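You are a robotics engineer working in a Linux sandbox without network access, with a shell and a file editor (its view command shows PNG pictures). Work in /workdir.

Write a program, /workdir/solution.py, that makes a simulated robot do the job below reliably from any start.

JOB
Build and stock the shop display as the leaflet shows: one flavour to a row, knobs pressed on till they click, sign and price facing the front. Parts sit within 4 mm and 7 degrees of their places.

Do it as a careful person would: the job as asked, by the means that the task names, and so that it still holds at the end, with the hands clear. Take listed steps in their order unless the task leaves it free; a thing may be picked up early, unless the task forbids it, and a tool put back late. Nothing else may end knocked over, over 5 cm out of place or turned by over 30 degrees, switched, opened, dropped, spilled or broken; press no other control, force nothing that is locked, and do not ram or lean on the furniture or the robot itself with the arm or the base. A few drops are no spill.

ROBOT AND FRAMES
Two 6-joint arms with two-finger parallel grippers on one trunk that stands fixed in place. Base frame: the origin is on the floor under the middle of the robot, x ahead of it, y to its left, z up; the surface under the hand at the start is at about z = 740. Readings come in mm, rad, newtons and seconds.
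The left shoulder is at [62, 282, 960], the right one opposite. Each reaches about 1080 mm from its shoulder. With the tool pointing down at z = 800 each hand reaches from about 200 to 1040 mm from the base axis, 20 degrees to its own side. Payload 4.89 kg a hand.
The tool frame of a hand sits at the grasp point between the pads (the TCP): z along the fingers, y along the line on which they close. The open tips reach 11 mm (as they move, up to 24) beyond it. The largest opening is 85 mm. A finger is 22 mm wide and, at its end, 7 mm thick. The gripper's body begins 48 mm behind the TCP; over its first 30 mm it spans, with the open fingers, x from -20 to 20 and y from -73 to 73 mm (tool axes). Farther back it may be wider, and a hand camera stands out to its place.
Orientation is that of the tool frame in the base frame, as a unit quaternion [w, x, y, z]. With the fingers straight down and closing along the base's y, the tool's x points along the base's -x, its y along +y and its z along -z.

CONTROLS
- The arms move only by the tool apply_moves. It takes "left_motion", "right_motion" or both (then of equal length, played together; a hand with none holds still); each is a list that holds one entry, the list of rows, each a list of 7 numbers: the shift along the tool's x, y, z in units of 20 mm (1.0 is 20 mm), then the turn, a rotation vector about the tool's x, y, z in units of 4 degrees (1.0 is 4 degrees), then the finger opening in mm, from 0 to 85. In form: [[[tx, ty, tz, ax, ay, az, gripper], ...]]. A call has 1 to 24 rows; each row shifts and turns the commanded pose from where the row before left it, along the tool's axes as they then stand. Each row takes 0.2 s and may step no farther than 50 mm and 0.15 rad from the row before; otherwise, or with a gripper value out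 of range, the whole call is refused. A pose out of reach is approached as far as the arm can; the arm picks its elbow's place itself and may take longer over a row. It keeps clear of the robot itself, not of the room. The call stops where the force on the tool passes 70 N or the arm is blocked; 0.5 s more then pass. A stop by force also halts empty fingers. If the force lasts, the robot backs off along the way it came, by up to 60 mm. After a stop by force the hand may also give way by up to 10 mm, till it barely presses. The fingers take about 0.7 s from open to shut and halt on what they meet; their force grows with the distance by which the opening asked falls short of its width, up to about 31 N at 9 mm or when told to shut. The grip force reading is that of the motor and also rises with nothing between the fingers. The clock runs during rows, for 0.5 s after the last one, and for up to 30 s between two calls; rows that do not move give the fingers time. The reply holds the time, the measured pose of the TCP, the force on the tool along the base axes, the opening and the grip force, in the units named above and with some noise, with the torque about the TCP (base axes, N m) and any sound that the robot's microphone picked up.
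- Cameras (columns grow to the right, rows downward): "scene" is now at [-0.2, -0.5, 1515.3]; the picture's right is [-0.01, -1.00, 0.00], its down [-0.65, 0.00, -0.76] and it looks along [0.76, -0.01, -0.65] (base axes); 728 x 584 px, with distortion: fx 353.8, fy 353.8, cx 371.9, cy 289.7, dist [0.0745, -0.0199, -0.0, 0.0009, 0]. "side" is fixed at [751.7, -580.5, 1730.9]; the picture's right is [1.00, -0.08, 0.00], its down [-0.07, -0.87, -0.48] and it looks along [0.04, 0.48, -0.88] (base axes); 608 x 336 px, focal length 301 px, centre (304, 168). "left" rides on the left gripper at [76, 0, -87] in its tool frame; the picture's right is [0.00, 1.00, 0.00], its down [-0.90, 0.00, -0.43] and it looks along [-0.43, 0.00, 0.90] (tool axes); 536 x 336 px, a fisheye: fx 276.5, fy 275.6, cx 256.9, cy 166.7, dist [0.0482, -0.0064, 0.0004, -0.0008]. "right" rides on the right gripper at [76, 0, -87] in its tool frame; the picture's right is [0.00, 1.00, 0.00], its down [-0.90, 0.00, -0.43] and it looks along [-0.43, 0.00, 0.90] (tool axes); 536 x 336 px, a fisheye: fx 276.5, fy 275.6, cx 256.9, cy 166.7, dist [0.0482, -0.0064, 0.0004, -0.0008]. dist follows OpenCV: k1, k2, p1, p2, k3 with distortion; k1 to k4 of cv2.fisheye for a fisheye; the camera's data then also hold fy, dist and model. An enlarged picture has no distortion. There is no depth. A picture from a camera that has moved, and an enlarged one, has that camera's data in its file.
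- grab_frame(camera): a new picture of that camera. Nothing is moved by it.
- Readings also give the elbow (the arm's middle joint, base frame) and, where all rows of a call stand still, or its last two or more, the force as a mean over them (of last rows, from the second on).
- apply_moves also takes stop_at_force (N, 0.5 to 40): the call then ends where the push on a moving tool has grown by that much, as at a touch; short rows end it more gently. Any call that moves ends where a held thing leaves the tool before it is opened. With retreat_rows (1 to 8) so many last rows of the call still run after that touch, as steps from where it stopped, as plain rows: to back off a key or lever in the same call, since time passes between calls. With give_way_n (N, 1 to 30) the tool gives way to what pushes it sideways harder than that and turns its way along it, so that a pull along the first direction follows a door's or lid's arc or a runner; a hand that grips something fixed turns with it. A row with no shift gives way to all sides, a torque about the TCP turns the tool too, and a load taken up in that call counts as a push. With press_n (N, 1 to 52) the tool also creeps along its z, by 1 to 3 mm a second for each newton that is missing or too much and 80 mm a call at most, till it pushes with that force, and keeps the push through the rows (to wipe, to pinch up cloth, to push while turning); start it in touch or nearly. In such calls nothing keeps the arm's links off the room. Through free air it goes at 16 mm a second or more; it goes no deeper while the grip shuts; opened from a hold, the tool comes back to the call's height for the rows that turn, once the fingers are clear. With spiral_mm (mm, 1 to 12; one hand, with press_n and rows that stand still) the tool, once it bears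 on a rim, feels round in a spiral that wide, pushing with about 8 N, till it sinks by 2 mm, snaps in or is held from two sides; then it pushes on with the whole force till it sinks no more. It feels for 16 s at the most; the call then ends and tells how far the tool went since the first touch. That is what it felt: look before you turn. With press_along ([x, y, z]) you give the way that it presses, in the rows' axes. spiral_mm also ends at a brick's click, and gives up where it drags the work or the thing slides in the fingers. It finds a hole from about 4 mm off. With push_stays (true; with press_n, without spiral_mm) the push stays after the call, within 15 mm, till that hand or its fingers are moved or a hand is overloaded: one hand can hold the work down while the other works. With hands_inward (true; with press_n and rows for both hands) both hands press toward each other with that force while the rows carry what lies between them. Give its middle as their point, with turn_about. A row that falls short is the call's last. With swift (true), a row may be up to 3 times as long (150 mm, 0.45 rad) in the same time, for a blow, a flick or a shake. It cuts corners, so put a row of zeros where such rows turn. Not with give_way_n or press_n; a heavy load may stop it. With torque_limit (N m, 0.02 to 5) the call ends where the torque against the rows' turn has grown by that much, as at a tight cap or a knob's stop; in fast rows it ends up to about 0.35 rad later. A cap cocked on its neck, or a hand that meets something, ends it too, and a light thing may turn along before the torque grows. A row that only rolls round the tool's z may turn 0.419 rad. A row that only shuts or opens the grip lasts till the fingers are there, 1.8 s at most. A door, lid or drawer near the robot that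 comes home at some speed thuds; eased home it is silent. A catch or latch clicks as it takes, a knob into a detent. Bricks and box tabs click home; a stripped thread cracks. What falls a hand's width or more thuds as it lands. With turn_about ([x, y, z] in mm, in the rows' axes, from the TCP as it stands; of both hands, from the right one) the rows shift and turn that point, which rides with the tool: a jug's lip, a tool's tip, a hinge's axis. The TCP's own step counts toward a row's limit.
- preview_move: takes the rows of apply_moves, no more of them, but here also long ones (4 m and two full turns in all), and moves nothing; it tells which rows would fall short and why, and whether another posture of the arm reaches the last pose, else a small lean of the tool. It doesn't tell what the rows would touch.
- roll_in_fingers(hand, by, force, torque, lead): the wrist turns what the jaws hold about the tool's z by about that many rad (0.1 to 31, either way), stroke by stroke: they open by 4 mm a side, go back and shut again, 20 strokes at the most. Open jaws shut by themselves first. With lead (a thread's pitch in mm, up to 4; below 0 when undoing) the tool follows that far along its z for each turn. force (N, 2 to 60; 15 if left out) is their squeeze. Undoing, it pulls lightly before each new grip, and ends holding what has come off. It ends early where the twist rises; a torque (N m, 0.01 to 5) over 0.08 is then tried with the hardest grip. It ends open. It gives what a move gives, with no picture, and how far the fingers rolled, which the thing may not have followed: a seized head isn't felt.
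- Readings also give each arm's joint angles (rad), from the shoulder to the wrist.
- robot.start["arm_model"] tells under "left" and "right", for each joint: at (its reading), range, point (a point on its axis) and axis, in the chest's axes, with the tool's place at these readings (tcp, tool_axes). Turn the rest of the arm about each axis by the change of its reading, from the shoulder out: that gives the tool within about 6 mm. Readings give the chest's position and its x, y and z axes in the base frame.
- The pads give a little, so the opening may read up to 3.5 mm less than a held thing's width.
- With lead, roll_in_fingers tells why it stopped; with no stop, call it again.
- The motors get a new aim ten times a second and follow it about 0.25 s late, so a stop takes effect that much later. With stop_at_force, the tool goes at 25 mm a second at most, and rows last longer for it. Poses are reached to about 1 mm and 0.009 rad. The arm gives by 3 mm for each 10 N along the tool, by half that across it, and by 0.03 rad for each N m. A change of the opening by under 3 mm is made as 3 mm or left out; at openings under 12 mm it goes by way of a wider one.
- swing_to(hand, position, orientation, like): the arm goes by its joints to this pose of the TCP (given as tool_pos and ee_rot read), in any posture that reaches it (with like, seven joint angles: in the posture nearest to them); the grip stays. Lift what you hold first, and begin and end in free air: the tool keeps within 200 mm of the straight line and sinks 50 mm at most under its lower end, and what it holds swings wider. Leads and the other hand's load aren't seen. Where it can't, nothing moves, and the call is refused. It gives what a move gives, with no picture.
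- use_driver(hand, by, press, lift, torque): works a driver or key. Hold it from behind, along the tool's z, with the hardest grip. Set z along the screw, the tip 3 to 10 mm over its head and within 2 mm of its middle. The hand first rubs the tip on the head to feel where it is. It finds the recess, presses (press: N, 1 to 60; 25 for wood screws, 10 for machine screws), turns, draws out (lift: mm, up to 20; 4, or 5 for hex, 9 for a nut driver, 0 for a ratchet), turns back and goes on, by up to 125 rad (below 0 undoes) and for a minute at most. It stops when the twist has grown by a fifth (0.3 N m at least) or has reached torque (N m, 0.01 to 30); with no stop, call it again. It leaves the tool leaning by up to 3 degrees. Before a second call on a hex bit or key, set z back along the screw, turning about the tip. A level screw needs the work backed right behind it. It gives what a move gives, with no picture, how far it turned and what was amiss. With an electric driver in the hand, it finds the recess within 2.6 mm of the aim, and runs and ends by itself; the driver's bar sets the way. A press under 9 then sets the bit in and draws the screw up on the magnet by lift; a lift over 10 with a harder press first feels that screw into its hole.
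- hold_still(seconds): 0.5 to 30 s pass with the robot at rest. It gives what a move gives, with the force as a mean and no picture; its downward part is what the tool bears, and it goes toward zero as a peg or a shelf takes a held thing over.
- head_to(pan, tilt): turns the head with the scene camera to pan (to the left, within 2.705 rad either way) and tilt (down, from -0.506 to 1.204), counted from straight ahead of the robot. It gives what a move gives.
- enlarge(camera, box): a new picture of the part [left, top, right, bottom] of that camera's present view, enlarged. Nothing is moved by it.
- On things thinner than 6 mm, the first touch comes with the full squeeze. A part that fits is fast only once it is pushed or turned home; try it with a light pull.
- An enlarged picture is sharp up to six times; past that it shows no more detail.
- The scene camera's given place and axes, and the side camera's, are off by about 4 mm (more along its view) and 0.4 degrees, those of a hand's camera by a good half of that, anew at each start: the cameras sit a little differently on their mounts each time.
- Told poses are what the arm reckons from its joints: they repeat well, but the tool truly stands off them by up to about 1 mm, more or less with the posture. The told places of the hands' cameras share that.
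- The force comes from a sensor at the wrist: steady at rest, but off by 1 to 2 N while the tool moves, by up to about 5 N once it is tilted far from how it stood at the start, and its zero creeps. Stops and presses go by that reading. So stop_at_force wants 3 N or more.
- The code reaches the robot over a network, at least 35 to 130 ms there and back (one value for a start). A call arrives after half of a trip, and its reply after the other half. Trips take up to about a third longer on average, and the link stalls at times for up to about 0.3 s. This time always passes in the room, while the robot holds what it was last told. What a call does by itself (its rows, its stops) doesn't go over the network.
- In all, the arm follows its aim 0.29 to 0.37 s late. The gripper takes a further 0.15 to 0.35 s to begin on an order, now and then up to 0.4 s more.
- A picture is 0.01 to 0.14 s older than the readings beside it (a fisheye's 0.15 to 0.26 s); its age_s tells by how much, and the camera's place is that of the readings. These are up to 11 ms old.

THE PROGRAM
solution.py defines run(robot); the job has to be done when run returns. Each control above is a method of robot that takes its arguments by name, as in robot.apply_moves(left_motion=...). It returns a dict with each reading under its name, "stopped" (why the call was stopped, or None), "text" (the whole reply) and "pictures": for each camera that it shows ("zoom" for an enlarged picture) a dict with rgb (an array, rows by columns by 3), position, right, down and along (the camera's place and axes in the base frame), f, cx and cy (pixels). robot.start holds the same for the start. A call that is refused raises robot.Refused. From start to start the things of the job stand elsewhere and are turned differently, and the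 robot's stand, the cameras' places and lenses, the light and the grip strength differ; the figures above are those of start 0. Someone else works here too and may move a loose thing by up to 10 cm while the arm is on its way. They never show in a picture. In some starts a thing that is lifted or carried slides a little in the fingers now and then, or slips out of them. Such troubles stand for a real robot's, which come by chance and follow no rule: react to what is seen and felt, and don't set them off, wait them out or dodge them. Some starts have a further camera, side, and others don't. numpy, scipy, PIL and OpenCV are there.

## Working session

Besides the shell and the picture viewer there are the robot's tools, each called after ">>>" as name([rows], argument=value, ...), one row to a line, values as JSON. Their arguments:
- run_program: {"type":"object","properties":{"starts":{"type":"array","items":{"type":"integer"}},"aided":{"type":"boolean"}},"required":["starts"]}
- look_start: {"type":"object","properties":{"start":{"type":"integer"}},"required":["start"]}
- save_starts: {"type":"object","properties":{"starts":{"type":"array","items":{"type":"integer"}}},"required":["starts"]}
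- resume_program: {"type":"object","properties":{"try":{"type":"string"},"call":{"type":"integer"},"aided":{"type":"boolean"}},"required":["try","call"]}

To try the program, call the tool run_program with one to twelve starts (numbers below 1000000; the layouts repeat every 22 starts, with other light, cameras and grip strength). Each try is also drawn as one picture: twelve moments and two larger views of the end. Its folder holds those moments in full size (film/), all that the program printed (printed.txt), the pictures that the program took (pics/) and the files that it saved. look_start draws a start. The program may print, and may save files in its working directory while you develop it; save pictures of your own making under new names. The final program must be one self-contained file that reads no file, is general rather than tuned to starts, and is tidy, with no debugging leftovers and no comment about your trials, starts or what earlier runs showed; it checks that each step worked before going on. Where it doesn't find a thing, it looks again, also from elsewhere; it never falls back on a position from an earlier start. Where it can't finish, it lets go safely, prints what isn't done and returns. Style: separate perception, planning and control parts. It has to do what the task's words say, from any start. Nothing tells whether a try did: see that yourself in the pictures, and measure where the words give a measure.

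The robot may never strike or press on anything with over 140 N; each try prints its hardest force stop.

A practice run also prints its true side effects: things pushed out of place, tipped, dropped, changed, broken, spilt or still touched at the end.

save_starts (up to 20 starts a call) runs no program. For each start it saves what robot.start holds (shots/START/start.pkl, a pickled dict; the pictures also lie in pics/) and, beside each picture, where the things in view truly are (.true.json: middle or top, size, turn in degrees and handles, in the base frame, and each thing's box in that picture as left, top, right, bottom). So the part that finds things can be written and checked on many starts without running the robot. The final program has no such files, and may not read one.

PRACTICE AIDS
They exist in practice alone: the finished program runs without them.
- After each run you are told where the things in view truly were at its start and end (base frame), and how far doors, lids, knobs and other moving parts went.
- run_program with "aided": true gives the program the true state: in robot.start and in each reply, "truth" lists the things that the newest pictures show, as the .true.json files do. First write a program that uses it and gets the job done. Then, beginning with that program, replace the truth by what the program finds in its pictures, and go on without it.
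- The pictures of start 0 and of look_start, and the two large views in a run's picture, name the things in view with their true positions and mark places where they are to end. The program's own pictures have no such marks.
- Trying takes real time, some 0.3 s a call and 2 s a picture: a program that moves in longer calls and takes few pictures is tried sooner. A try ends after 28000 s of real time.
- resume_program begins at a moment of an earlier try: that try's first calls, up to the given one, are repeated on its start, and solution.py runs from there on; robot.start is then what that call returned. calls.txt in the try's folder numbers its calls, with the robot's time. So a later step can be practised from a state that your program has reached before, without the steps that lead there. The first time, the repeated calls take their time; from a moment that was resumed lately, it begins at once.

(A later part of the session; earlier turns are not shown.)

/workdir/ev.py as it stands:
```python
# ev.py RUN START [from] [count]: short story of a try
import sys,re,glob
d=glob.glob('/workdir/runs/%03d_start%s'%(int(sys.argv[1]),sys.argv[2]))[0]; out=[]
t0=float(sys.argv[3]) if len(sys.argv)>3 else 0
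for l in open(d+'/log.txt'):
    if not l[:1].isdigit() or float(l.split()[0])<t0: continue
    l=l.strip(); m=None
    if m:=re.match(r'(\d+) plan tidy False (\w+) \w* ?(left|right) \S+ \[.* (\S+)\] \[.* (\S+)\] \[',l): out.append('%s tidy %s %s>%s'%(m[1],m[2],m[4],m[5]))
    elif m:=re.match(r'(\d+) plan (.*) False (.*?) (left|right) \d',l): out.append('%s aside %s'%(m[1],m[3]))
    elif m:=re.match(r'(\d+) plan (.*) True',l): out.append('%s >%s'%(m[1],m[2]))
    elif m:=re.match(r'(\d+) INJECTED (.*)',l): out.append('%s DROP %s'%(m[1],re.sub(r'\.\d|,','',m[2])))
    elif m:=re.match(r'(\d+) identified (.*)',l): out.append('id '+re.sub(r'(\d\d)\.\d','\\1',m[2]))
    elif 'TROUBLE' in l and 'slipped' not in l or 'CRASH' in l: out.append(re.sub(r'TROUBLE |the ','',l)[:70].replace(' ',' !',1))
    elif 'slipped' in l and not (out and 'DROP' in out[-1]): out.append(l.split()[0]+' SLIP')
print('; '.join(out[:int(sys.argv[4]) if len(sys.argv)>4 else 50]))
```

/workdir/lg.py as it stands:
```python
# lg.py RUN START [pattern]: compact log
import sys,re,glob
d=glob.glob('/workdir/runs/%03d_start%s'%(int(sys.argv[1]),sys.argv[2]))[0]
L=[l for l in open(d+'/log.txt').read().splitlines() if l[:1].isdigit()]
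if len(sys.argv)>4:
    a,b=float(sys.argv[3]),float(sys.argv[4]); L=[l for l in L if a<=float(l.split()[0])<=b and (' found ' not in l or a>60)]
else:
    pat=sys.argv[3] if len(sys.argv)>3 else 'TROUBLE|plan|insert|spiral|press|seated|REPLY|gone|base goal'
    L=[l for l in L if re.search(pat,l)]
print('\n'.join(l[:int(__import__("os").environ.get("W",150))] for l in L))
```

>>> run_program(starts=[270,271,272,273,274,275,276,277,278,279,280,281])

```text
start 270: the program ran to its end; ended at 1109 s after 569 calls; force stops 0; side effects: none; picture: runs/031_start270/film.png
truly, at the start (base frame, mm): display base middle [870.0, -9.0, 756.0], turned -85.0 degrees; short post middle [1075.0, -279.0, 764.0], turned 17.0 degrees; short post middle [669.0, -270.0, 764.0], turned 137.0 degrees; display shelf middle [731.0, -327.0, 746.0], turned -90.0 degrees; tall post middle [930.0, -471.0, 781.0], turned -114.0 degrees; tall post middle [961.0, -327.0, 781.0], turned 178.0 degrees; display shelf middle [847.0, -313.0, 746.0], turned -95.0 degrees; header sign middle [1006.0, -356.0, 797.0], turned -89.0 degrees; price block middle [689.0, 135.0, 756.0], turned 72.0 degrees; spiral cracker tub middle [808.0, 206.0, 766.0], turned -164.0 degrees; spiral cracker tub middle [714.0, 440.0, 766.0], turned -55.0 degrees; spiral cracker tub middle [1066.0, 352.0, 766.0], turned 81.0 degrees; macaroni tub middle [966.0, 362.0, 766.0], turned -30.0 degrees; macaroni tub middle [869.0, 406.0, 766.0], turned 57.0 degrees; macaroni tub middle [719.0, 269.0, 766.0], turned 129.0 degrees; cheese stick tub middle [929.0, 229.0, 766.0], turned 170.0 degrees
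truly, at the end (base frame, mm): display base middle [780.0, -23.0, 756.0], turned -89.0 degrees; short post middle [798.0, -141.0, 784.0], turned 19.0 degrees; short post middle [792.0, 95.0, 784.0], turned 169.0 degrees; display shelf middle [861.0, -22.0, 826.0], turned 91.0 degrees; tall post middle [863.0, -139.0, 801.0], turned -93.0 degrees; tall post middle [858.0, 97.0, 801.0], turned -151.0 degrees; display shelf middle [795.0, -23.0, 792.0], turned -89.0 degrees; header sign middle [860.0, -21.0, 889.0], turned -89.0 degrees; price block middle [682.0, -25.0, 768.0], turned -88.0 degrees; spiral cracker tub middle [730.0, -92.0, 778.0], turned -162.0 degrees; spiral cracker tub middle [728.0, -25.0, 778.0], turned -34.0 degrees; spiral cracker tub middle [726.0, 44.0, 778.0], turned 52.0 degrees; macaroni tub middle [794.0, -23.0, 816.0], turned -58.0 degrees; macaroni tub middle [794.0, 45.0, 816.0], turned 19.0 degrees; macaroni tub middle [796.0, -91.0, 816.0], turned 120.0 degrees; cheese stick tub middle [861.0, -89.0, 850.0], turned 142.0 degrees
The display is built and stocked.

start 271: the program ran to its end; ended at 1090 s after 545 calls; force stops 0; side effects: none; picture: runs/031_start271/film.png
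truly, at the start (base frame, mm): display base middle [840.0, -150.0, 756.0], turned -90.0 degrees; short post middle [886.0, -572.0, 764.0], turned -87.0 degrees; short post middle [804.0, -374.0, 764.0], turned 63.0 degrees; display shelf middle [658.0, -495.0, 746.0], turned -85.0 degrees; tall post middle [1021.0, -359.0, 781.0], turned -50.0 degrees; tall post middle [1107.0, -414.0, 781.0], turned -19.0 degrees; display shelf middle [807.0, -565.0, 746.0], turned -92.0 degrees; header sign middle [948.0, -485.0, 797.0], turned -94.0 degrees; price block middle [671.0, -125.0, 756.0], turned 120.0 degrees; spiral cracker tub middle [855.0, 139.0, 766.0], turned -40.0 degrees; spiral cracker tub middle [674.0, -20.0, 766.0], turned -78.0 degrees; spiral cracker tub middle [944.0, 68.0, 766.0], turned -82.0 degrees; macaroni tub middle [894.0, 261.0, 766.0], turned -100.0 degrees; macaroni tub middle [660.0, 125.0, 766.0], turned 25.0 degrees; macaroni tub middle [734.0, 348.0, 766.0], turned 128.0 degrees; cheese stick tub middle [1052.0, 225.0, 766.0], turned 96.0 degrees
truly, at the end (base frame, mm): display base middle [762.0, -64.0, 756.0], turned -90.0 degrees; short post middle [776.0, -182.0, 784.0], turned -57.0 degrees; short post middle [778.0, 54.0, 784.0], turned 92.0 degrees; display shelf middle [777.0, -64.0, 792.0], turned 89.0 degrees; tall post middle [844.0, 54.0, 801.0], turned 18.0 degrees; tall post middle [842.0, -182.0, 801.0], turned 90.0 degrees; display shelf middle [843.0, -64.0, 826.0], turned 90.0 degrees; header sign middle [843.0, -64.0, 889.0], turned -91.0 degrees; price block middle [665.0, -63.0, 768.0], turned -90.0 degrees; spiral cracker tub middle [711.0, 4.0, 778.0], turned 39.0 degrees; spiral cracker tub middle [710.0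, -63.0, 778.0], turned -76.0 degrees; spiral cracker tub middle [710.0, -131.0, 778.0], turned -73.0 degrees; macaroni tub middle [777.0, -64.0, 816.0], turned -131.0 degrees; macaroni tub middle [777.0, -133.0, 816.0], turned 24.0 degrees; macaroni tub middle [778.0, 4.0, 816.0], turned 87.0 degrees; cheese stick tub middle [844.0, -63.0, 850.0], turned 45.0 degrees
The display is built and stocked.

start 272: the program ran to its end; ended at 1199 s after 604 calls; force stops 0; side effects: none; picture: runs/031_start272/film.png
truly, at the start (base frame, mm): display base middle [881.0, -46.0, 756.0], turned -91.0 degrees; short post middle [673.0, 18.0, 764.0], turned 33.0 degrees; short post middle [837.0, -250.0, 764.0], turned -155.0 degrees; display shelf middle [670.0, -348.0, 746.0], turned -93.0 degrees; tall post middle [891.0, -501.0, 781.0], turned -13.0 degrees; tall post middle [917.0, -311.0, 781.0], turned 89.0 degrees; display shelf middle [767.0, -366.0, 746.0], turned -94.0 degrees; header sign middle [1029.0, -359.0, 797.0], turned -122.0 degrees; price block middle [717.0, 89.0, 756.0], turned -90.0 degrees; spiral cracker tub middle [1034.0, 332.0, 766.0], turned 10.0 degrees; spiral cracker tub middle [637.0, 319.0, 766.0], turned 97.0 degrees; spiral cracker tub middle [814.0, 216.0, 766.0], turned -97.0 degrees; macaroni tub middle [938.0, 244.0, 766.0], turned -174.0 degrees; macaroni tub middle [822.0, 465.0, 766.0], turned 42.0 degrees; macaroni tub middle [690.0, 199.0, 766.0], turned -134.0 degrees; cheese stick tub middle [902.0, 159.0, 766.0], turned -147.0 degrees
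truly, at the end (base frame, mm): display base middle [764.0, -61.0, 756.0], turned -91.0 degrees; short post middle [782.0, 56.0, 784.0], turned 55.0 degrees; short post middle [776.0, -180.0, 784.0], turned -171.0 degrees; display shelf middle [846.0, -63.0, 826.0], turned 89.0 degrees; tall post middle [842.0, -181.0, 801.0], turned 6.0 degrees; tall post middle [848.0, 55.0, 801.0], turned 117.0 degrees; display shelf middle [779.0, -62.0, 792.0], turned 88.0 degrees; header sign middle [845.0, -63.0, 889.0], turned -91.0 degrees; price block middle [668.0, -58.0, 768.0], turned -91.0 degrees; spiral cracker tub middle [714.0, 9.0, 778.0], turned -23.0 degrees; spiral cracker tub middle [712.0, -61.0, 778.0], turned 126.0 degrees; spiral cracker tub middle [711.0, -128.0, 778.0], turned -100.0 degrees; macaroni tub middle [779.0, -62.0, 816.0], turned -146.0 degrees; macaroni tub middle [781.0, 6.0, 816.0], turned -1.0 degrees; macaroni tub middle [776.0, -131.0, 816.0], turned -145.0 degrees; cheese stick tub middle [843.0, -131.0, 850.0], turned -168.0 degrees
The display is built and stocked.

start 273: the program ran to its end; ended at 1052 s after 571 calls; force stops 0; side effects: none; picture: runs/031_start273/film.png
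truly, at the start (base frame, mm): display base middle [846.0, -97.0, 756.0], turned -86.0 degrees; short post middle [1000.0, -545.0, 764.0], turned -119.0 degrees; short post middle [858.0, -378.0, 764.0], turned 107.0 degrees; display shelf middle [672.0, -454.0, 746.0], turned -81.0 degrees; tall post middle [1043.0, -416.0, 781.0], turned -128.0 degrees; tall post middle [853.0, -298.0, 781.0], turned -77.0 degrees; display shelf middle [773.0, -416.0, 746.0], turned -93.0 degrees; header sign middle [929.0, -449.0, 797.0], turned -92.0 degrees; price block middle [663.0, -90.0, 756.0], turned -14.0 degrees; spiral cracker tub middle [1005.0, 164.0, 766.0], turned -178.0 degrees; spiral cracker tub middle [885.0, 208.0, 766.0], turned -139.0 degrees; spiral cracker tub middle [807.0, 121.0, 766.0], turned 20.0 degrees; macaroni tub middle [664.0, 378.0, 766.0], turned 100.0 degrees; macaroni tub middle [681.0, 198.0, 766.0], turned -79.0 degrees; macaroni tub middle [623.0, 102.0, 766.0], turned -113.0 degrees; cheese stick tub middle [797.0, 274.0, 766.0], turned 130.0 degrees
truly, at the end (base frame, mm): display base middle [757.0, -83.0, 756.0], turned -86.0 degrees; short post middle [780.0, -200.0, 784.0], turned -96.0 degrees; short post middle [764.0, 36.0, 784.0], turned 140.0 degrees; display shelf middle [838.0, -77.0, 826.0], turned 94.0 degrees; tall post middle [846.0, -196.0, 801.0], turned -25.0 degrees; tall post middle [830.0, 40.0, 801.0], turned -52.0 degrees; display shelf middle [772.0, -82.0, 792.0], turned 94.0 degrees; header sign middle [838.0, -78.0, 889.0], turned -86.0 degrees; price block middle [661.0, -89.0, 768.0], turned -86.0 degrees; spiral cracker tub middle [701.0, -18.0, 778.0], turned 166.0 degrees; spiral cracker tub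 middle [705.0, -87.0, 778.0], turned -96.0 degrees; spiral cracker tub middle [710.0, -155.0, 778.0], turned 54.0 degrees; macaroni tub middle [767.0, -14.0, 816.0], turned 54.0 degrees; macaroni tub middle [771.0, -82.0, 816.0], turned -94.0 degrees; macaroni tub middle [777.0, -150.0, 816.0], turned -109.0 degrees; cheese stick tub middle [838.0, -77.0, 850.0], turned 75.0 degrees
The display is built and stocked.

start 274: the program ran to its end; ended at 1036 s after 560 calls; force stops 0; side effects: none; picture: runs/031_start274/film.png
truly, at the start (base frame, mm): display base middle [823.0, -124.0, 756.0], turned -89.0 degrees; short post middle [1085.0, -361.0, 764.0], turned -101.0 degrees; short post middle [1066.0, -307.0, 764.0], turned -3.0 degrees; display shelf middle [677.0, -497.0, 746.0], turned -89.0 degrees; tall post middle [855.0, -678.0, 781.0], turned 89.0 degrees; tall post middle [991.0, -214.0, 781.0], turned -154.0 degrees; display shelf middle [868.0, -458.0, 746.0], turned -84.0 degrees; header sign middle [960.0, -437.0, 797.0], turned -90.0 degrees; price block middle [653.0, -43.0, 756.0], turned -156.0 degrees; spiral cracker tub middle [755.0, 384.0, 766.0], turned -32.0 degrees; spiral cracker tub middle [717.0, 261.0, 766.0], turned -99.0 degrees; spiral cracker tub middle [646.0, 155.0, 766.0], turned 117.0 degrees; macaroni tub middle [981.0, 181.0, 766.0], turned 145.0 degrees; macaroni tub middle [630.0, 266.0, 766.0], turned 164.0 degrees; macaroni tub middle [886.0, 182.0, 766.0], turned -124.0 degrees; cheese stick tub middle [910.0, 91.0, 766.0], turned -26.0 degrees
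truly, at the end (base frame, mm): display base middle [754.0, -80.0, 756.0], turned -89.0 degrees; short post middle [771.0, -197.0, 784.0], turned 130.0 degrees; short post middle [768.0, 38.0, 784.0], turned 37.0 degrees; display shelf middle [835.0, -79.0, 826.0], turned 90.0 degrees; tall post middle [836.0, -197.0, 801.0], turned 130.0 degrees; tall post middle [833.0, 39.0, 801.0], turned -144.0 degrees; display shelf middle [768.0, -80.0, 792.0], turned 91.0 degrees; header sign middle [835.0, -78.0, 889.0], turned -89.0 degrees; price block middle [658.0, -81.0, 768.0], turned -90.0 degrees; spiral cracker tub middle [702.0, -13.0, 778.0], turned -72.0 degrees; spiral cracker tub middle [703.0, -80.0, 778.0], turned -68.0 degrees; spiral cracker tub middle [704.0, -148.0, 778.0], turned 88.0 degrees; macaroni tub middle [768.0, -81.0, 816.0], turned -175.0 degrees; macaroni tub middle [768.0, -12.0, 816.0], turned 135.0 degrees; macaroni tub middle [769.0, -148.0, 816.0], turned -134.0 degrees; cheese stick tub middle [835.0, -147.0, 850.0], turned -55.0 degrees
The display is built and stocked.

start 275: the program ran to its end; ended at 1084 s after 573 calls; force stops 0; side effects: none; picture: runs/031_start275/film.png
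truly, at the start (base frame, mm): display base middle [879.0, -45.0, 756.0], turned -88.0 degrees; short post middle [884.0, -257.0, 764.0], turned 164.0 degrees; short post middle [836.0, -269.0, 764.0], turned -101.0 degrees; display shelf middle [666.0, -459.0, 746.0], turned -94.0 degrees; tall post middle [889.0, -394.0, 781.0], turned -74.0 degrees; tall post middle [862.0, -340.0, 781.0], turned -64.0 degrees; display shelf middle [770.0, -374.0, 746.0], turned -91.0 degrees; header sign middle [969.0, -334.0, 797.0], turned -102.0 degrees; price block middle [694.0, 35.0, 756.0], turned -31.0 degrees; spiral cracker tub middle [879.0, 470.0, 766.0], turned -65.0 degrees; spiral cracker tub middle [646.0, 434.0, 766.0], turned -9.0 degrees; spiral cracker tub middle [981.0, 206.0, 766.0], turned 90.0 degrees; macaroni tub middle [911.0, 143.0, 766.0], turned 89.0 degrees; macaroni tub middle [848.0, 241.0, 766.0], turned 71.0 degrees; macaroni tub middle [752.0, 426.0, 766.0], turned -23.0 degrees; cheese stick tub middle [1020.0, 332.0, 766.0], turned 141.0 degrees
truly, at the end (base frame, mm): display base middle [739.0, -28.0, 756.0], turned -89.0 degrees; short post middle [756.0, -146.0, 784.0], turned 175.0 degrees; short post middle [751.0, 90.0, 784.0], turned -71.0 degrees; display shelf middle [820.0, -26.0, 826.0], turned 92.0 degrees; tall post middle [823.0, -144.0, 801.0], turned -53.0 degrees; tall post middle [817.0, 92.0, 801.0], turned -18.0 degrees; display shelf middle [753.0, -27.0, 792.0], turned 91.0 degrees; header sign middle [820.0, -26.0, 889.0], turned -89.0 degrees; price block middle [642.0, -30.0, 768.0], turned -88.0 degrees; spiral cracker tub middle [686.0, 38.0, 778.0], turned -104.0 degrees; spiral cracker tub middle [688.0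, -29.0, 778.0], turned 12.0 degrees; spiral cracker tub middle [689.0, -97.0, 778.0], turned 90.0 degrees; macaroni tub middle [755.0, -95.0, 816.0], turned 91.0 degrees; macaroni tub middle [753.0, -28.0, 816.0], turned 31.0 degrees; macaroni tub middle [751.0, 40.0, 816.0], turned -62.0 degrees; cheese stick tub middle [817.0, 43.0, 850.0], turned 82.0 degrees
The display is built and stocked.

start 276: the program ran to its end; ended at 954 s after 515 calls; force stops 0; side effects: none; picture: runs/031_start276/film.png
truly, at the start (base frame, mm): display base middle [839.0, -1.0, 756.0], turned -88.0 degrees; short post middle [1083.0, -229.0, 764.0], turned -124.0 degrees; short post middle [884.0, -444.0, 764.0], turned -84.0 degrees; display shelf middle [646.0, -346.0, 746.0], turned -89.0 degrees; tall post middle [894.0, -375.0, 781.0], turned -132.0 degrees; tall post middle [933.0, -560.0, 781.0], turned -36.0 degrees; display shelf middle [805.0, -407.0, 746.0], turned -93.0 degrees; header sign middle [946.0, -359.0, 797.0], turned -91.0 degrees; price block middle [662.0, -49.0, 756.0], turned 132.0 degrees; spiral cracker tub middle [733.0, 308.0, 766.0], turned -151.0 degrees; spiral cracker tub middle [879.0, 282.0, 766.0], turned 97.0 degrees; spiral cracker tub middle [646.0, 304.0, 766.0], turned 158.0 degrees; macaroni tub middle [985.0, 314.0, 766.0], turned -41.0 degrees; macaroni tub middle [949.0, 190.0, 766.0], turned -89.0 degrees; macaroni tub middle [711.0, 451.0, 766.0], turned -61.0 degrees; cheese stick tub middle [803.0, 198.0, 766.0], turned -93.0 degrees
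truly, at the end (base frame, mm): display base middle [739.0, -31.0, 756.0], turned -89.0 degrees; short post middle [757.0, -150.0, 784.0], turned -163.0 degrees; short post middle [752.0, 87.0, 784.0], turned -38.0 degrees; display shelf middle [754.0, -32.0, 792.0], turned 91.0 degrees; tall post middle [817.0, 88.0, 801.0], turned -91.0 degrees; tall post middle [823.0, -148.0, 801.0], turned 26.0 degrees; display shelf middle [820.0, -30.0, 826.0], turned 91.0 degrees; header sign middle [820.0, -30.0, 889.0], turned -89.0 degrees; price block middle [642.0, -33.0, 768.0], turned -89.0 degrees; spiral cracker tub middle [687.0, -33.0, 778.0], turned -119.0 degrees; spiral cracker tub middle [686.0, 35.0, 778.0], turned 128.0 degrees; spiral cracker tub middle [689.0, -100.0, 778.0], turned 149.0 degrees; macaroni tub middle [754.0, -32.0, 816.0], turned -71.0 degrees; macaroni tub middle [756.0, -100.0, 816.0], turned -88.0 degrees; macaroni tub middle [753.0, 36.0, 816.0], turned -100.0 degrees; cheese stick tub middle [821.0, -97.0, 850.0], turned -111.0 degrees
The display is built and stocked.

start 277: the program ran to its end; ended at 1057 s after 560 calls; force stops 0; side effects: none; picture: runs/031_start277/film.png
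truly, at the start (base frame, mm): display base middle [838.0, -14.0, 756.0], turned -92.0 degrees; short post middle [865.0, -218.0, 764.0], turned 170.0 degrees; short post middle [851.0, -521.0, 764.0], turned 160.0 degrees; display shelf middle [693.0, -310.0, 746.0], turned -89.0 degrees; tall post middle [998.0, -90.0, 781.0], turned 9.0 degrees; tall post middle [1042.0, -305.0, 781.0], turned 145.0 degrees; display shelf middle [776.0, -333.0, 746.0], turned -90.0 degrees; header sign middle [932.0, -303.0, 797.0], turned -93.0 degrees; price block middle [771.0, 212.0, 756.0], turned 166.0 degrees; spiral cracker tub middle [871.0, 309.0, 766.0], turned -130.0 degrees; spiral cracker tub middle [722.0, 324.0, 766.0], turned 133.0 degrees; spiral cracker tub middle [970.0, 188.0, 766.0], turned -27.0 degrees; macaroni tub middle [958.0, 349.0, 766.0], turned -84.0 degrees; macaroni tub middle [702.0, 503.0, 766.0], turned -89.0 degrees; macaroni tub middle [732.0, 408.0, 766.0], turned 92.0 degrees; cheese stick tub middle [791.0, 477.0, 766.0], turned 91.0 degrees
truly, at the end (base frame, mm): display base middle [735.0, -17.0, 756.0], turned -90.0 degrees; short post middle [750.0, 101.0, 784.0], turned -163.0 degrees; short post middle [751.0, -135.0, 784.0], turned -167.0 degrees; display shelf middle [750.0, -17.0, 792.0], turned 91.0 degrees; tall post middle [816.0, 101.0, 801.0], turned 12.0 degrees; tall post middle [817.0, -135.0, 801.0], turned -105.0 degrees; display shelf middle [817.0, -17.0, 826.0], turned 90.0 degrees; header sign middle [816.0, -17.0, 889.0], turned -90.0 degrees; price block middle [639.0, -17.0, 768.0], turned -89.0 degrees; spiral cracker tub middle [684.0, 50.0, 778.0], turned -161.0 degrees; spiral cracker tub middle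 [685.0, -18.0, 778.0], turned 163.0 degrees; spiral cracker tub middle [684.0, -85.0, 778.0], turned -26.0 degrees; macaroni tub middle [751.0, -85.0, 816.0], turned -93.0 degrees; macaroni tub middle [750.0, 51.0, 816.0], turned -137.0 degrees; macaroni tub middle [751.0, -17.0, 816.0], turned 112.0 degrees; cheese stick tub middle [817.0, -17.0, 850.0], turned 22.0 degrees
The display is built and stocked.

start 278: the program ran to its end; ended at 1094 s after 580 calls; force stops 0; side effects: none; picture: runs/031_start278/film.png
truly, at the start (base frame, mm): display base middle [849.0, -69.0, 756.0], turned -90.0 degrees; short post middle [866.0, -269.0, 764.0], turned 120.0 degrees; short post middle [1007.0, -493.0, 764.0], turned -37.0 degrees; display shelf middle [662.0, -385.0, 746.0], turned -82.0 degrees; tall post middle [1020.0, -362.0, 781.0], turned 136.0 degrees; tall post middle [1038.0, -302.0, 781.0], turned -109.0 degrees; display shelf middle [767.0, -390.0, 746.0], turned -95.0 degrees; header sign middle [956.0, -361.0, 797.0], turned -91.0 degrees; price block middle [665.0, 12.0, 756.0], turned 135.0 degrees; spiral cracker tub middle [871.0, 235.0, 766.0], turned 172.0 degrees; spiral cracker tub middle [778.0, 321.0, 766.0], turned 81.0 degrees; spiral cracker tub middle [748.0, 178.0, 766.0], turned 152.0 degrees; macaroni tub middle [774.0, 425.0, 766.0], turned 172.0 degrees; macaroni tub middle [646.0, 334.0, 766.0], turned 122.0 degrees; macaroni tub middle [973.0, 125.0, 766.0], turned -88.0 degrees; cheese stick tub middle [891.0, 129.0, 766.0], turned 139.0 degrees
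truly, at the end (base frame, mm): display base middle [760.0, -69.0, 756.0], turned -91.0 degrees; short post middle [777.0, 48.0, 784.0], turned 138.0 degrees; short post middle [774.0, -187.0, 784.0], turned -16.0 degrees; display shelf middle [842.0, -70.0, 826.0], turned 89.0 degrees; tall post middle [842.0, 48.0, 801.0], turned -144.0 degrees; tall post middle [840.0, -188.0, 801.0], turned -110.0 degrees; display shelf middle [775.0, -70.0, 792.0], turned 89.0 degrees; header sign middle [841.0, -70.0, 889.0], turned -91.0 degrees; price block middle [663.0, -67.0, 768.0], turned -91.0 degrees; spiral cracker tub middle [709.0, -69.0, 778.0], turned -159.0 degrees; spiral cracker tub middle [710.0, -1.0, 778.0], turned 51.0 degrees; spiral cracker tub middle [708.0, -137.0, 778.0], turned 151.0 degrees; macaroni tub middle [775.0, -1.0, 816.0], turned 131.0 degrees; macaroni tub middle [775.0, -71.0, 816.0], turned 151.0 degrees; macaroni tub middle [774.0, -137.0, 816.0], turned -89.0 degrees; cheese stick tub middle [840.0, -137.0, 850.0], turned 149.0 degrees
The display is built and stocked.

start 279: the program ran to its end; ended at 1049 s after 573 calls; force stops 0; side effects: none; picture: runs/031_start279/film.png
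truly, at the start (base frame, mm): display base middle [871.0, -4.0, 756.0], turned -88.0 degrees; short post middle [982.0, -334.0, 764.0], turned -172.0 degrees; short post middle [989.0, -269.0, 764.0], turned 158.0 degrees; display shelf middle [678.0, -344.0, 746.0], turned -93.0 degrees; tall post middle [850.0, -195.0, 781.0], turned -174.0 degrees; tall post middle [860.0, -481.0, 781.0], turned -53.0 degrees; display shelf middle [782.0, -299.0, 746.0], turned -90.0 degrees; header sign middle [937.0, -325.0, 797.0], turned -90.0 degrees; price block middle [692.0, 28.0, 756.0], turned 157.0 degrees; spiral cracker tub middle [867.0, 530.0, 766.0], turned 166.0 degrees; spiral cracker tub middle [655.0, 109.0, 766.0], turned 105.0 degrees; spiral cracker tub middle [952.0, 271.0, 766.0], turned 59.0 degrees; macaroni tub middle [952.0, 443.0, 766.0], turned -40.0 degrees; macaroni tub middle [770.0, 247.0, 766.0], turned -163.0 degrees; macaroni tub middle [755.0, 483.0, 766.0], turned 145.0 degrees; cheese stick tub middle [857.0, 421.0, 766.0], turned 77.0 degrees
truly, at the end (base frame, mm): display base middle [730.0, 0.0, 756.0], turned -89.0 degrees; short post middle [747.0, -118.0, 784.0], turned -162.0 degrees; short post middle [744.0, 118.0, 784.0], turned -151.0 degrees; display shelf middle [812.0, 0.0, 826.0], turned 91.0 degrees; tall post middle [810.0, 118.0, 801.0], turned -153.0 degrees; tall post middle [813.0, -118.0, 801.0], turned -33.0 degrees; display shelf middle [746.0, 0.0, 792.0], turned 90.0 degrees; header sign middle [812.0, 0.0, 889.0], turned -89.0 degrees; price block middle [633.0, -2.0, 768.0], turned -89.0 degrees; spiral cracker tub middle [678.0, 67.0, 778.0], turned 118.0 degrees; spiral cracker tub middle [680.0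, -68.0, 778.0], turned 86.0 degrees; spiral cracker tub middle [679.0, -1.0, 778.0], turned 91.0 degrees; macaroni tub middle [745.0, 67.0, 816.0], turned -19.0 degrees; macaroni tub middle [747.0, -68.0, 816.0], turned -174.0 degrees; macaroni tub middle [746.0, 1.0, 816.0], turned 166.0 degrees; cheese stick tub middle [812.0, 1.0, 850.0], turned 17.0 degrees
The display is built and stocked.

start 280: the program ran to its end; ended at 1047 s after 564 calls; force stops 0; side effects: none; picture: runs/031_start280/film.png
truly, at the start (base frame, mm): display base middle [861.0, -41.0, 756.0], turned -91.0 degrees; short post middle [709.0, -154.0, 764.0], turned 163.0 degrees; short post middle [1054.0, -282.0, 764.0], turned 50.0 degrees; display shelf middle [683.0, -343.0, 746.0], turned -91.0 degrees; tall post middle [886.0, -390.0, 781.0], turned -47.0 degrees; tall post middle [879.0, -462.0, 781.0], turned 106.0 degrees; display shelf middle [789.0, -397.0, 746.0], turned -101.0 degrees; header sign middle [954.0, -331.0, 797.0], turned -99.0 degrees; price block middle [627.0, 58.0, 756.0], turned -113.0 degrees; spiral cracker tub middle [808.0, 266.0, 766.0], turned -16.0 degrees; spiral cracker tub middle [1039.0, 376.0, 766.0], turned 164.0 degrees; spiral cracker tub middle [954.0, 240.0, 766.0], turned 35.0 degrees; macaroni tub middle [906.0, 365.0, 766.0], turned 112.0 degrees; macaroni tub middle [718.0, 257.0, 766.0], turned -83.0 degrees; macaroni tub middle [730.0, 151.0, 766.0], turned 64.0 degrees; cheese stick tub middle [830.0, 152.0, 766.0], turned 48.0 degrees
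truly, at the end (base frame, mm): display base middle [775.0, -56.0, 756.0], turned -91.0 degrees; short post middle [792.0, 62.0, 784.0], turned -165.0 degrees; short post middle [788.0, -174.0, 784.0], turned 46.0 degrees; display shelf middle [790.0, -57.0, 792.0], turned 89.0 degrees; tall post middle [857.0, 61.0, 801.0], turned -18.0 degrees; tall post middle [854.0, -175.0, 801.0], turned 126.0 degrees; display shelf middle [856.0, -57.0, 826.0], turned -91.0 degrees; header sign middle [855.0, -57.0, 889.0], turned -91.0 degrees; price block middle [677.0, -55.0, 768.0], turned -91.0 degrees; spiral cracker tub middle [722.0, -123.0, 778.0], turned -27.0 degrees; spiral cracker tub middle [724.0, 14.0, 778.0], turned 134.0 degrees; spiral cracker tub middle [723.0, -55.0, 778.0], turned 57.0 degrees; macaroni tub middle [791.0, 11.0, 816.0], turned 70.0 degrees; macaroni tub middle [790.0, -56.0, 816.0], turned -113.0 degrees; macaroni tub middle [790.0, -124.0, 816.0], turned 23.0 degrees; cheese stick tub middle [854.0, -126.0, 850.0], turned 7.0 degrees
The display is built and stocked.

start 281: the program ran to its end; ended at 1922 s after 866 calls; force stops 0; side effects: none; picture: runs/031_start281/film.png
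truly, at the start (base frame, mm): display base middle [827.0, 0.0, 756.0], turned -94.0 degrees; short post middle [603.0, -280.0, 764.0], turned -115.0 degrees; short post middle [903.0, -527.0, 764.0], turned -21.0 degrees; display shelf middle [671.0, -293.0, 746.0], turned -91.0 degrees; tall post middle [1080.0, -223.0, 781.0], turned -13.0 degrees; tall post middle [814.0, -228.0, 781.0], turned 30.0 degrees; display shelf middle [797.0, -414.0, 746.0], turned 78.0 degrees; header sign middle [943.0, -294.0, 797.0], turned -94.0 degrees; price block middle [649.0, 47.0, 756.0], turned -153.0 degrees; spiral cracker tub middle [814.0, 337.0, 766.0], turned -118.0 degrees; spiral cracker tub middle [926.0, 522.0, 766.0], turned -40.0 degrees; spiral cracker tub middle [683.0, 252.0, 766.0], turned -27.0 degrees; macaroni tub middle [671.0, 493.0, 766.0], turned -109.0 degrees; macaroni tub middle [778.0, 213.0, 766.0], turned -101.0 degrees; macaroni tub middle [635.0, 162.0, 766.0], turned 3.0 degrees; cheese stick tub middle [1063.0, 320.0, 766.0], turned 23.0 degrees
truly, at the end (base frame, mm): display base middle [740.0, 1.0, 756.0], turned -93.0 degrees; short post middle [761.0, 117.0, 784.0], turned -85.0 degrees; short post middle [749.0, -118.0, 784.0], turned 16.0 degrees; display shelf middle [755.0, -1.0, 792.0], turned 87.0 degrees; tall post middle [815.0, -122.0, 801.0], turned 74.0 degrees; tall post middle [827.0, 114.0, 801.0], turned 57.0 degrees; display shelf middle [821.0, -4.0, 826.0], turned 87.0 degrees; header sign middle [943.0, -294.0, 797.0], turned -94.0 degrees; price block middle [871.0, 222.0, 747.0], turned -89.0 degrees; spiral cracker tub middle [689.0, 3.0, 778.0], turned 119.0 degrees; spiral cracker tub middle [692.0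, 72.0, 778.0], turned -96.0 degrees; spiral cracker tub middle [685.0, -65.0, 778.0], turned -39.0 degrees; macaroni tub middle [759.0, 67.0, 816.0], turned -172.0 degrees; macaroni tub middle [752.0, -69.0, 816.0], turned -104.0 degrees; macaroni tub middle [755.0, 0.0, 816.0], turned -21.0 degrees; cheese stick tub middle [824.0, 65.0, 850.0], turned -36.0 degrees
Not done: price block not in its place, header sign not in its place (last trouble: no price block is to be found)
```

```bash
cd /workdir && python3 ev.py 031 281 900 90
```

```text
920 >left brown tub; 956 >price block; 961 !price block is not where it was; id None [845 217 754]; id None [644 5.5 768]; id None [865 118 838]; id None [871 223 754]; id None [1139 236 754]; id None [1177 -156 754]; id None [640 -2.8 770]; id None [1074 -144 774]; 1187 !no price block is to be found; id None [845 217 754]; id None [644 5.5 768]; id None [865 116 838]; id None [872 223 754]; id None [1138 236 754]; id None [1178 -155 754]; id None [640 -3.2 770]; id None [1076 -143 770]; 1406 !no price block is to be found; id None [845 217 754]; id None [644 5.5 768]; id None [865 114 838]; id None [872 223 754]; id None [1140 236 754]; id None [1178 -155 754]; id None [641 -3.5 770]; id None [773 29 846]; id None [781 -42 806]; id None [1076 -144 770]; 1655 !no price block is to be found; id None [845 217 754]; id None [644 5.5 768]; id None [866 117 838]; id None [858 57 882]; id None [872 223 754]; id None [1139 236 754]; id None [1177 -155 754]; id None [640 -4.7 770]; id None [765 31 806]; id None [782 -41 806]; id None [1076 -144 770]; 1918 !no price block is to be found
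```

```bash
cd /workdir && python3 lg.py 031 281 940 1030 | cut -c1-200; cat dev.py; cat sv.py
```

```text
942 pic 475 left
942 display [0.1 0.1 0.0] 0.88 636
942   fit brown tub 0.68 194 [-2.2 0.9 -1.2 -0.0 -0.8 0.0]
942   fit brown tub 0.92 190 [0.2 0.6 -6.1 0.2 -0.3 0.0]
949 settle 2 [0.1 -0.2 -0.2]
949 pic 480 left
949 display [-0.2 0.1 0.0] 0.79 399
949   fit brown tub 0.93 191 [-0.2 0.1 0.0 0.0 0.0 0.0]
949 settle 0 [0.2 -0.1 -0.2]
952 insert left brown tub -1.33 [0.3 -0.2 1.2]
956 pic 484 left
956 display [0.2 -0.2 0.0] 0.85 913
956   fit brown tub 0.90 144 [-0.4 -0.3 -0.0 0.1 -0.2 -0.0]
956 seated left brown tub 0.84 0.18 [-0.7 -0.4 -0.1]
956 plan price block True price block left 3.74 [-93.0 -0.0 0.0]
961 pic 486 left
961   along price block [119.7 -10.4] 0.21 133 0.05 64
961 not seen price block [863.0 222.4] -0.92 1.00
961 TROUBLE the price block is not where it was 
967 pic 488 scene
967 pic 489 scene
967 pic 490 scene
967 pic 491 scene
976 pic 494 left
981 pic 496 left
981 identified None [845.2 217.0 754.0]
981 pic 497 scene
987 pic 499 left
992 pic 501 left
992   lies price block [644.1 5.5 768.0] 1.00 0.00 214 0.24 -0.00
992   lies price block [644.1 5.5 768.0] -1.00 0.00 214 0.00 0.00
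992   lies price block [644.1 5.5 768.0] -1.00 0.00 214 0.26 0.00
992   lies price block [644.1 5.5 768.0] 1.00 0.00 214 -0.14 0.00
992   lies price block [640.2 -2.6 759.4] 0.80 0.13 294 0.50 -0.66
992   lies price block [640.2 -2.6 759.4] -0.80 0.13 294 0.05 0.00
992   lies price block [640.2 -2.6 759.4] -0.80 0.13 294 0.49 -1.00
992   lies price block [640.2 -2.6 759.4] 0.80 0.13 294 0.02 0.00
992   lies price block [644.2 5.2 772.0] 1.00 0.00 218 0.15 -0.01
992   lies price block [644.2 5.2 772.0] -1.00 0.00 218 0.09 0.00
992   lies price block [644.2 5.2 772.0] -1.00 0.00 218 0.18 0.00
992   lies price block [644.2 5.2 772.0] 1.00 0.00 218 -0.13 0.00
992   lies price block [640.2 -6.7 766.3] 0.76 0.09 311 0.59 -0.70
992   lies price block [640.2 -6.7 766.3] -0.76 0.09 311 -0.08 0.00
992   lies price block [640.2 -6.7 766.3] -0.76 0.09 311 0.57 -1.00
992   lies price block [640.2 -6.7 766.3] 0.76 0.09 311 0.04 0.00
992   lies price block [644.4 6.6 776.0] 1.00 0.00 267 0.06 -0.02
992   lies price block [644.4 6.6 776.0] -1.00 0.00 267 0.04 0.00
992   lies price block [644.4 6.6 776.0] -1.00 0.00 267 0.20 0.00
992   lies price block [644.4 6.6 776.0] 1.00 0.00 267 -0.07 0.00
992   lies price block [640.4 4.9 771.9] 0.78 0.08 323 0.44 -0.62
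992   lies price block [640.4 4.9 771.9] -0.78 0.08 323 -0.09 0.00
992   lies price block [640.4 4.9 771.9] -0.78 0.08 323 0.58 -1.00
992   lies price block [640.4 4.9 771.9] 0.78 0.08 323 -0.02 0.00
992 identified None [644.3 5.5 768.0]
1007 pic 505 right
1007 pic 506 scene
1018 pic 509 left
1023 pic 511 left
1023 identified None [865.5 118.4 838.0]
import glob,os,time,sys
for f in sorted(glob.glob('/workdir/src/[a-e]*.py')): exec(compile(open(f).read(),f,'exec'))
def note(*a): pass
def flat_pose(x,y,z,yaw): return shift(x,y,z)@turn(EZ*yaw)
def snapshot(v): pass
def delta(*a): return 0
from lib0 import load,truth,views,show
NAMES={'display base':BASE,'short post':SHORT_POST,'display shelf':SHELF,'tall post':TALL_POST,'header sign':SIGN,'price block':PRICE,'spiral cracker tub':BROWN_TUB,'macaroni tub':RED_TUB,'cheese stick tub':YELLOW_TUB}
def mkview(v,start):
    p=v['pic']; R=Rotation.from_matrix(np.c_[p['right'],p['down'],p['along']]).as_matrix()
    w=View(v['cam'],p['rgb'],make_pose(p['position'],R),p['f'],(p['cx'],p['cy']))
    w.blockers=[s for n,(P,g) in v['tools'].items() for s in Kinematics(n,start).outline(P,g)]
    return w
def true_things(s):
    return [Thing(NAMES[t['name']],flat_pose(*t['centre'][:2],TABLE,t['yaw']*DEG)) for t in truth(s) if t['name'] in NAMES]
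def draw(view,things,img=None):
    img=view.rgb.copy() if img is None else img
    for t in things:
        for s in t.solids():
            h=cv2.convexHull((view.project(s.corners())*8).astype(np.int32)); cv2.polylines(img,[h],True,(255,0,255),1,cv2.LINE_AA,3)
        a=view.project(transform(t.pose,[[0,0,t.kind.size[2]],[0,-25,t.kind.size[2]]]))
        if t.kind.period>4: cv2.line(img,*[tuple(int(q) for q in b) for b in a],(0,255,0),2)
    return img
def disc(c,r): return np.asarray(c)[:2]+r*ring(8)[:,:2]
def draw_edges(view,things,allthings=None,reach=1.5,k=2):
    img=cv2.resize(view.rgb,None,fx=k,fy=k,interpolation=cv2.INTER_CUBIC)
    for t in things:
        R=measure_edges(view,t,opaque_solids(allthings or things,t),reach)
        for r in R:
            p=((view.project(r[:3])+.5)*k-.5)*8; ok=abs(r[6])<3*np.hypot(.4*r[7],.12)
            cv2.circle(img,(int(p[0]),int(p[1])),9,(255,255,255) if r[8]<.2 else (0,255,0) if ok else (255,0,255),-1,cv2.LINE_AA,3)
    return img
def calibrated(s):
    st=load(s); L=views(s); V=[mkview(v,st) for v in L]
    w=stitch(V[:3]); w.blockers=V[0].blockers; tab=find_table(w)
    B=[v for v,l in zip(V,L) if l['tag']=='base']; O=[v for v,l in zip(V,L) if l['tag']=='over']
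    T=true_things(s); b=[t for t in T if t.kind is BASE][0]
    flat=(20,20,.01,1e-4,1e-4,.2)
    m=Matcher(w,BASE,w.outline(w.blockers,10)).search(disc(b.pose[:2,3],40))
    b0=Thing(BASE,m.pose); fit_edges([w],[Unknown([b0],b0.pose,flat)],[b0],6)
    w.pose=b.pose@inverse(b0.pose)@w.pose; told={v.camera:v.pose for v in B}; hand=(2.5,2.5,3,.005,.005,.005)
    fit_edges(B+[w],[Unknown([b],b.pose,flat)],[b],10,dict(left=hand,right=hand,scene=(20,20,20,.02,.02,.02)))
    new={v.camera:v.pose for v in B}
    for v in O: v.pose=v.pose@inverse(told[v.camera])@new[v.camera]
    return T,w,B,O,tab
def regress(kind,rows):
    R=np.vstack(rows); R=R[(R[:,8]>.5)&(np.abs(R[:,6])<2)]; parts=list(kind.solids)+list(kind.hollows)
    for i,p in enumerate(parts):
        r=R[R[:,9]==i]
        if len(r)<20: continue
        q=r[:,:3]-p.pose[:3,3]; n=r[:,3:6]; hollow=i>=len(kind.solids)
        top=q[:,2]>p.half[2]-max(p.fillets)-.3; bot=q[:,2]<-p.half[2]+max(p.fillets)+.3
        if p.round: A=np.c_[n[:,:2],dot(n[:,:2],unit(q[:,:2])),n[:,2]*top,n[:,2]*bot]; lab='dx dy dr top bot'
        else: A=np.c_[n[:,:2],n[:,:2]*np.sign(q[:,:2])*(np.abs(q[:,:2])>p.half[:2]-1),n[:,2]*top,n[:,2]*bot]; lab='dx dy hx hy top bot'
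        w=np.ones(len(r))
        for _ in range(8):
            x=np.linalg.solve(A.T@(A*w[:,None])+.3*np.eye(A.shape[1]),A.T@(w*r[:,6])); e=r[:,6]-A@x; w=1/(1+(e/.25)**2)
        print(kind.name,i,p.pose[:2,3],len(r),' '.join('%s %.2f'%z for z in zip(lab.split(),x)),'mad %.2f'%np.median(np.abs(e)))
def local_rows(view,t,T,reach=2):
    R=measure_edges(view,t,opaque_solids(T,t),reach); R[:,:3]=transform(inverse(t.pose),R[:,:3]); R[:,3:6]=R[:,3:6]@t.pose[:3,:3]; return R
import pickle
KINDS={k.name:k for k in KIT}
def run_dir(r,s=None):
    return sorted(glob.glob('/workdir/runs/%03d_start%s'%(r,'*' if s is None else s)))[0]
def snaps(r,s=None):
    out={}
    with open(run_dir(r,s)+'/snaps.pkl','rb') as f:
        while True:
            try: d=pickle.load(f)
            except EOFError: break
            out[d['n']]=d
    return out
_K={}
def snap_view(d):
    if not _K:
        st=load(0)
        for n in('left','right'): _K[n]=Kinematics(n,st)
    v=View(d['camera'],cv2.imdecode(d['jpg'],1)[...,::-1].copy(),d['pose'],d['f'],d['c']); v.tone=d['tone'] if d['tone'] is not None else v.tone
    v.blockers=[s for n,P,g in d['arms'] for s in _K[n].outline(P,min(g,85))]
    return v
def snap_world(d):
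    W=World(); W.table=d['table']; W.things=[Thing(KINDS[n],p) for n,p in d['things']]
    W.held=None if d['held'] is None else W.things[d['held']]
    for p,i in zip(W.places,d['fitted']): p.thing=None if i is None else W.things[i]
    return W
def snaps_upto(r,s,last):
    out={}
    with open(run_dir(r,s)+'/snaps.pkl','rb') as f:
        while True:
            try: d=pickle.load(f)
            except EOFError: break
            if d['n']>last: break
            out[d['n']]=d
    return out
def crop(S,n,kind,m=None,k=3,half=None):
    v=snap_view(S[n]); W=snap_world(S[m or n]); t=min((t for t in W.things if t.kind is kind),key=lambda t:length(t.middle()-v.eye))
    e=draw_edges(v,[t],W.things,1.5,k); p=(v.project(t.middle())*k).astype(int); r=int(k*(half or .75*kind.size.max())*v.focal/length(t.middle()-v.eye))
    return np.clip(e[max(p[1]-r,0):p[1]+r,max(p[0]-r,0):p[0]+r]*1.5,0,255).astype(np.uint8)
# sv.py RUN START n[:m][e|r] ...   picture n with the things as known at picture m (default n); e: edges, r: raw
import os; os.path.exists("/workdir/pics/m.png") and os.remove("/workdir/pics/m.png")
from dev import *
r,s=int(sys.argv[1]),sys.argv[2]; S=snaps_upto(r,s,3000); ims=[]; H=int(os.environ.get('H',500)); C=int(os.environ.get('C',3))
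for a in sys.argv[3:]:
    mode=a[-1] if a[-1] in 'er' else ''; a=a.rstrip('er').split(':'); v=snap_view(S[int(a[0])]); W=snap_world(S[int(a[-1])])
    vis=[t for t in W.things if (t.middle()-v.eye)@v.pose[:3,2]>30 and t.kind is not LEAFLET]
    im=v.rgb.copy() if mode=='r' else draw_edges(v,vis,W.things) if mode=='e' else draw(v,vis)
    cv2.putText(im,a[0],(5,22),0,.8,(255,255,0),2); ims.append(im)
show(ims,C,H)
```

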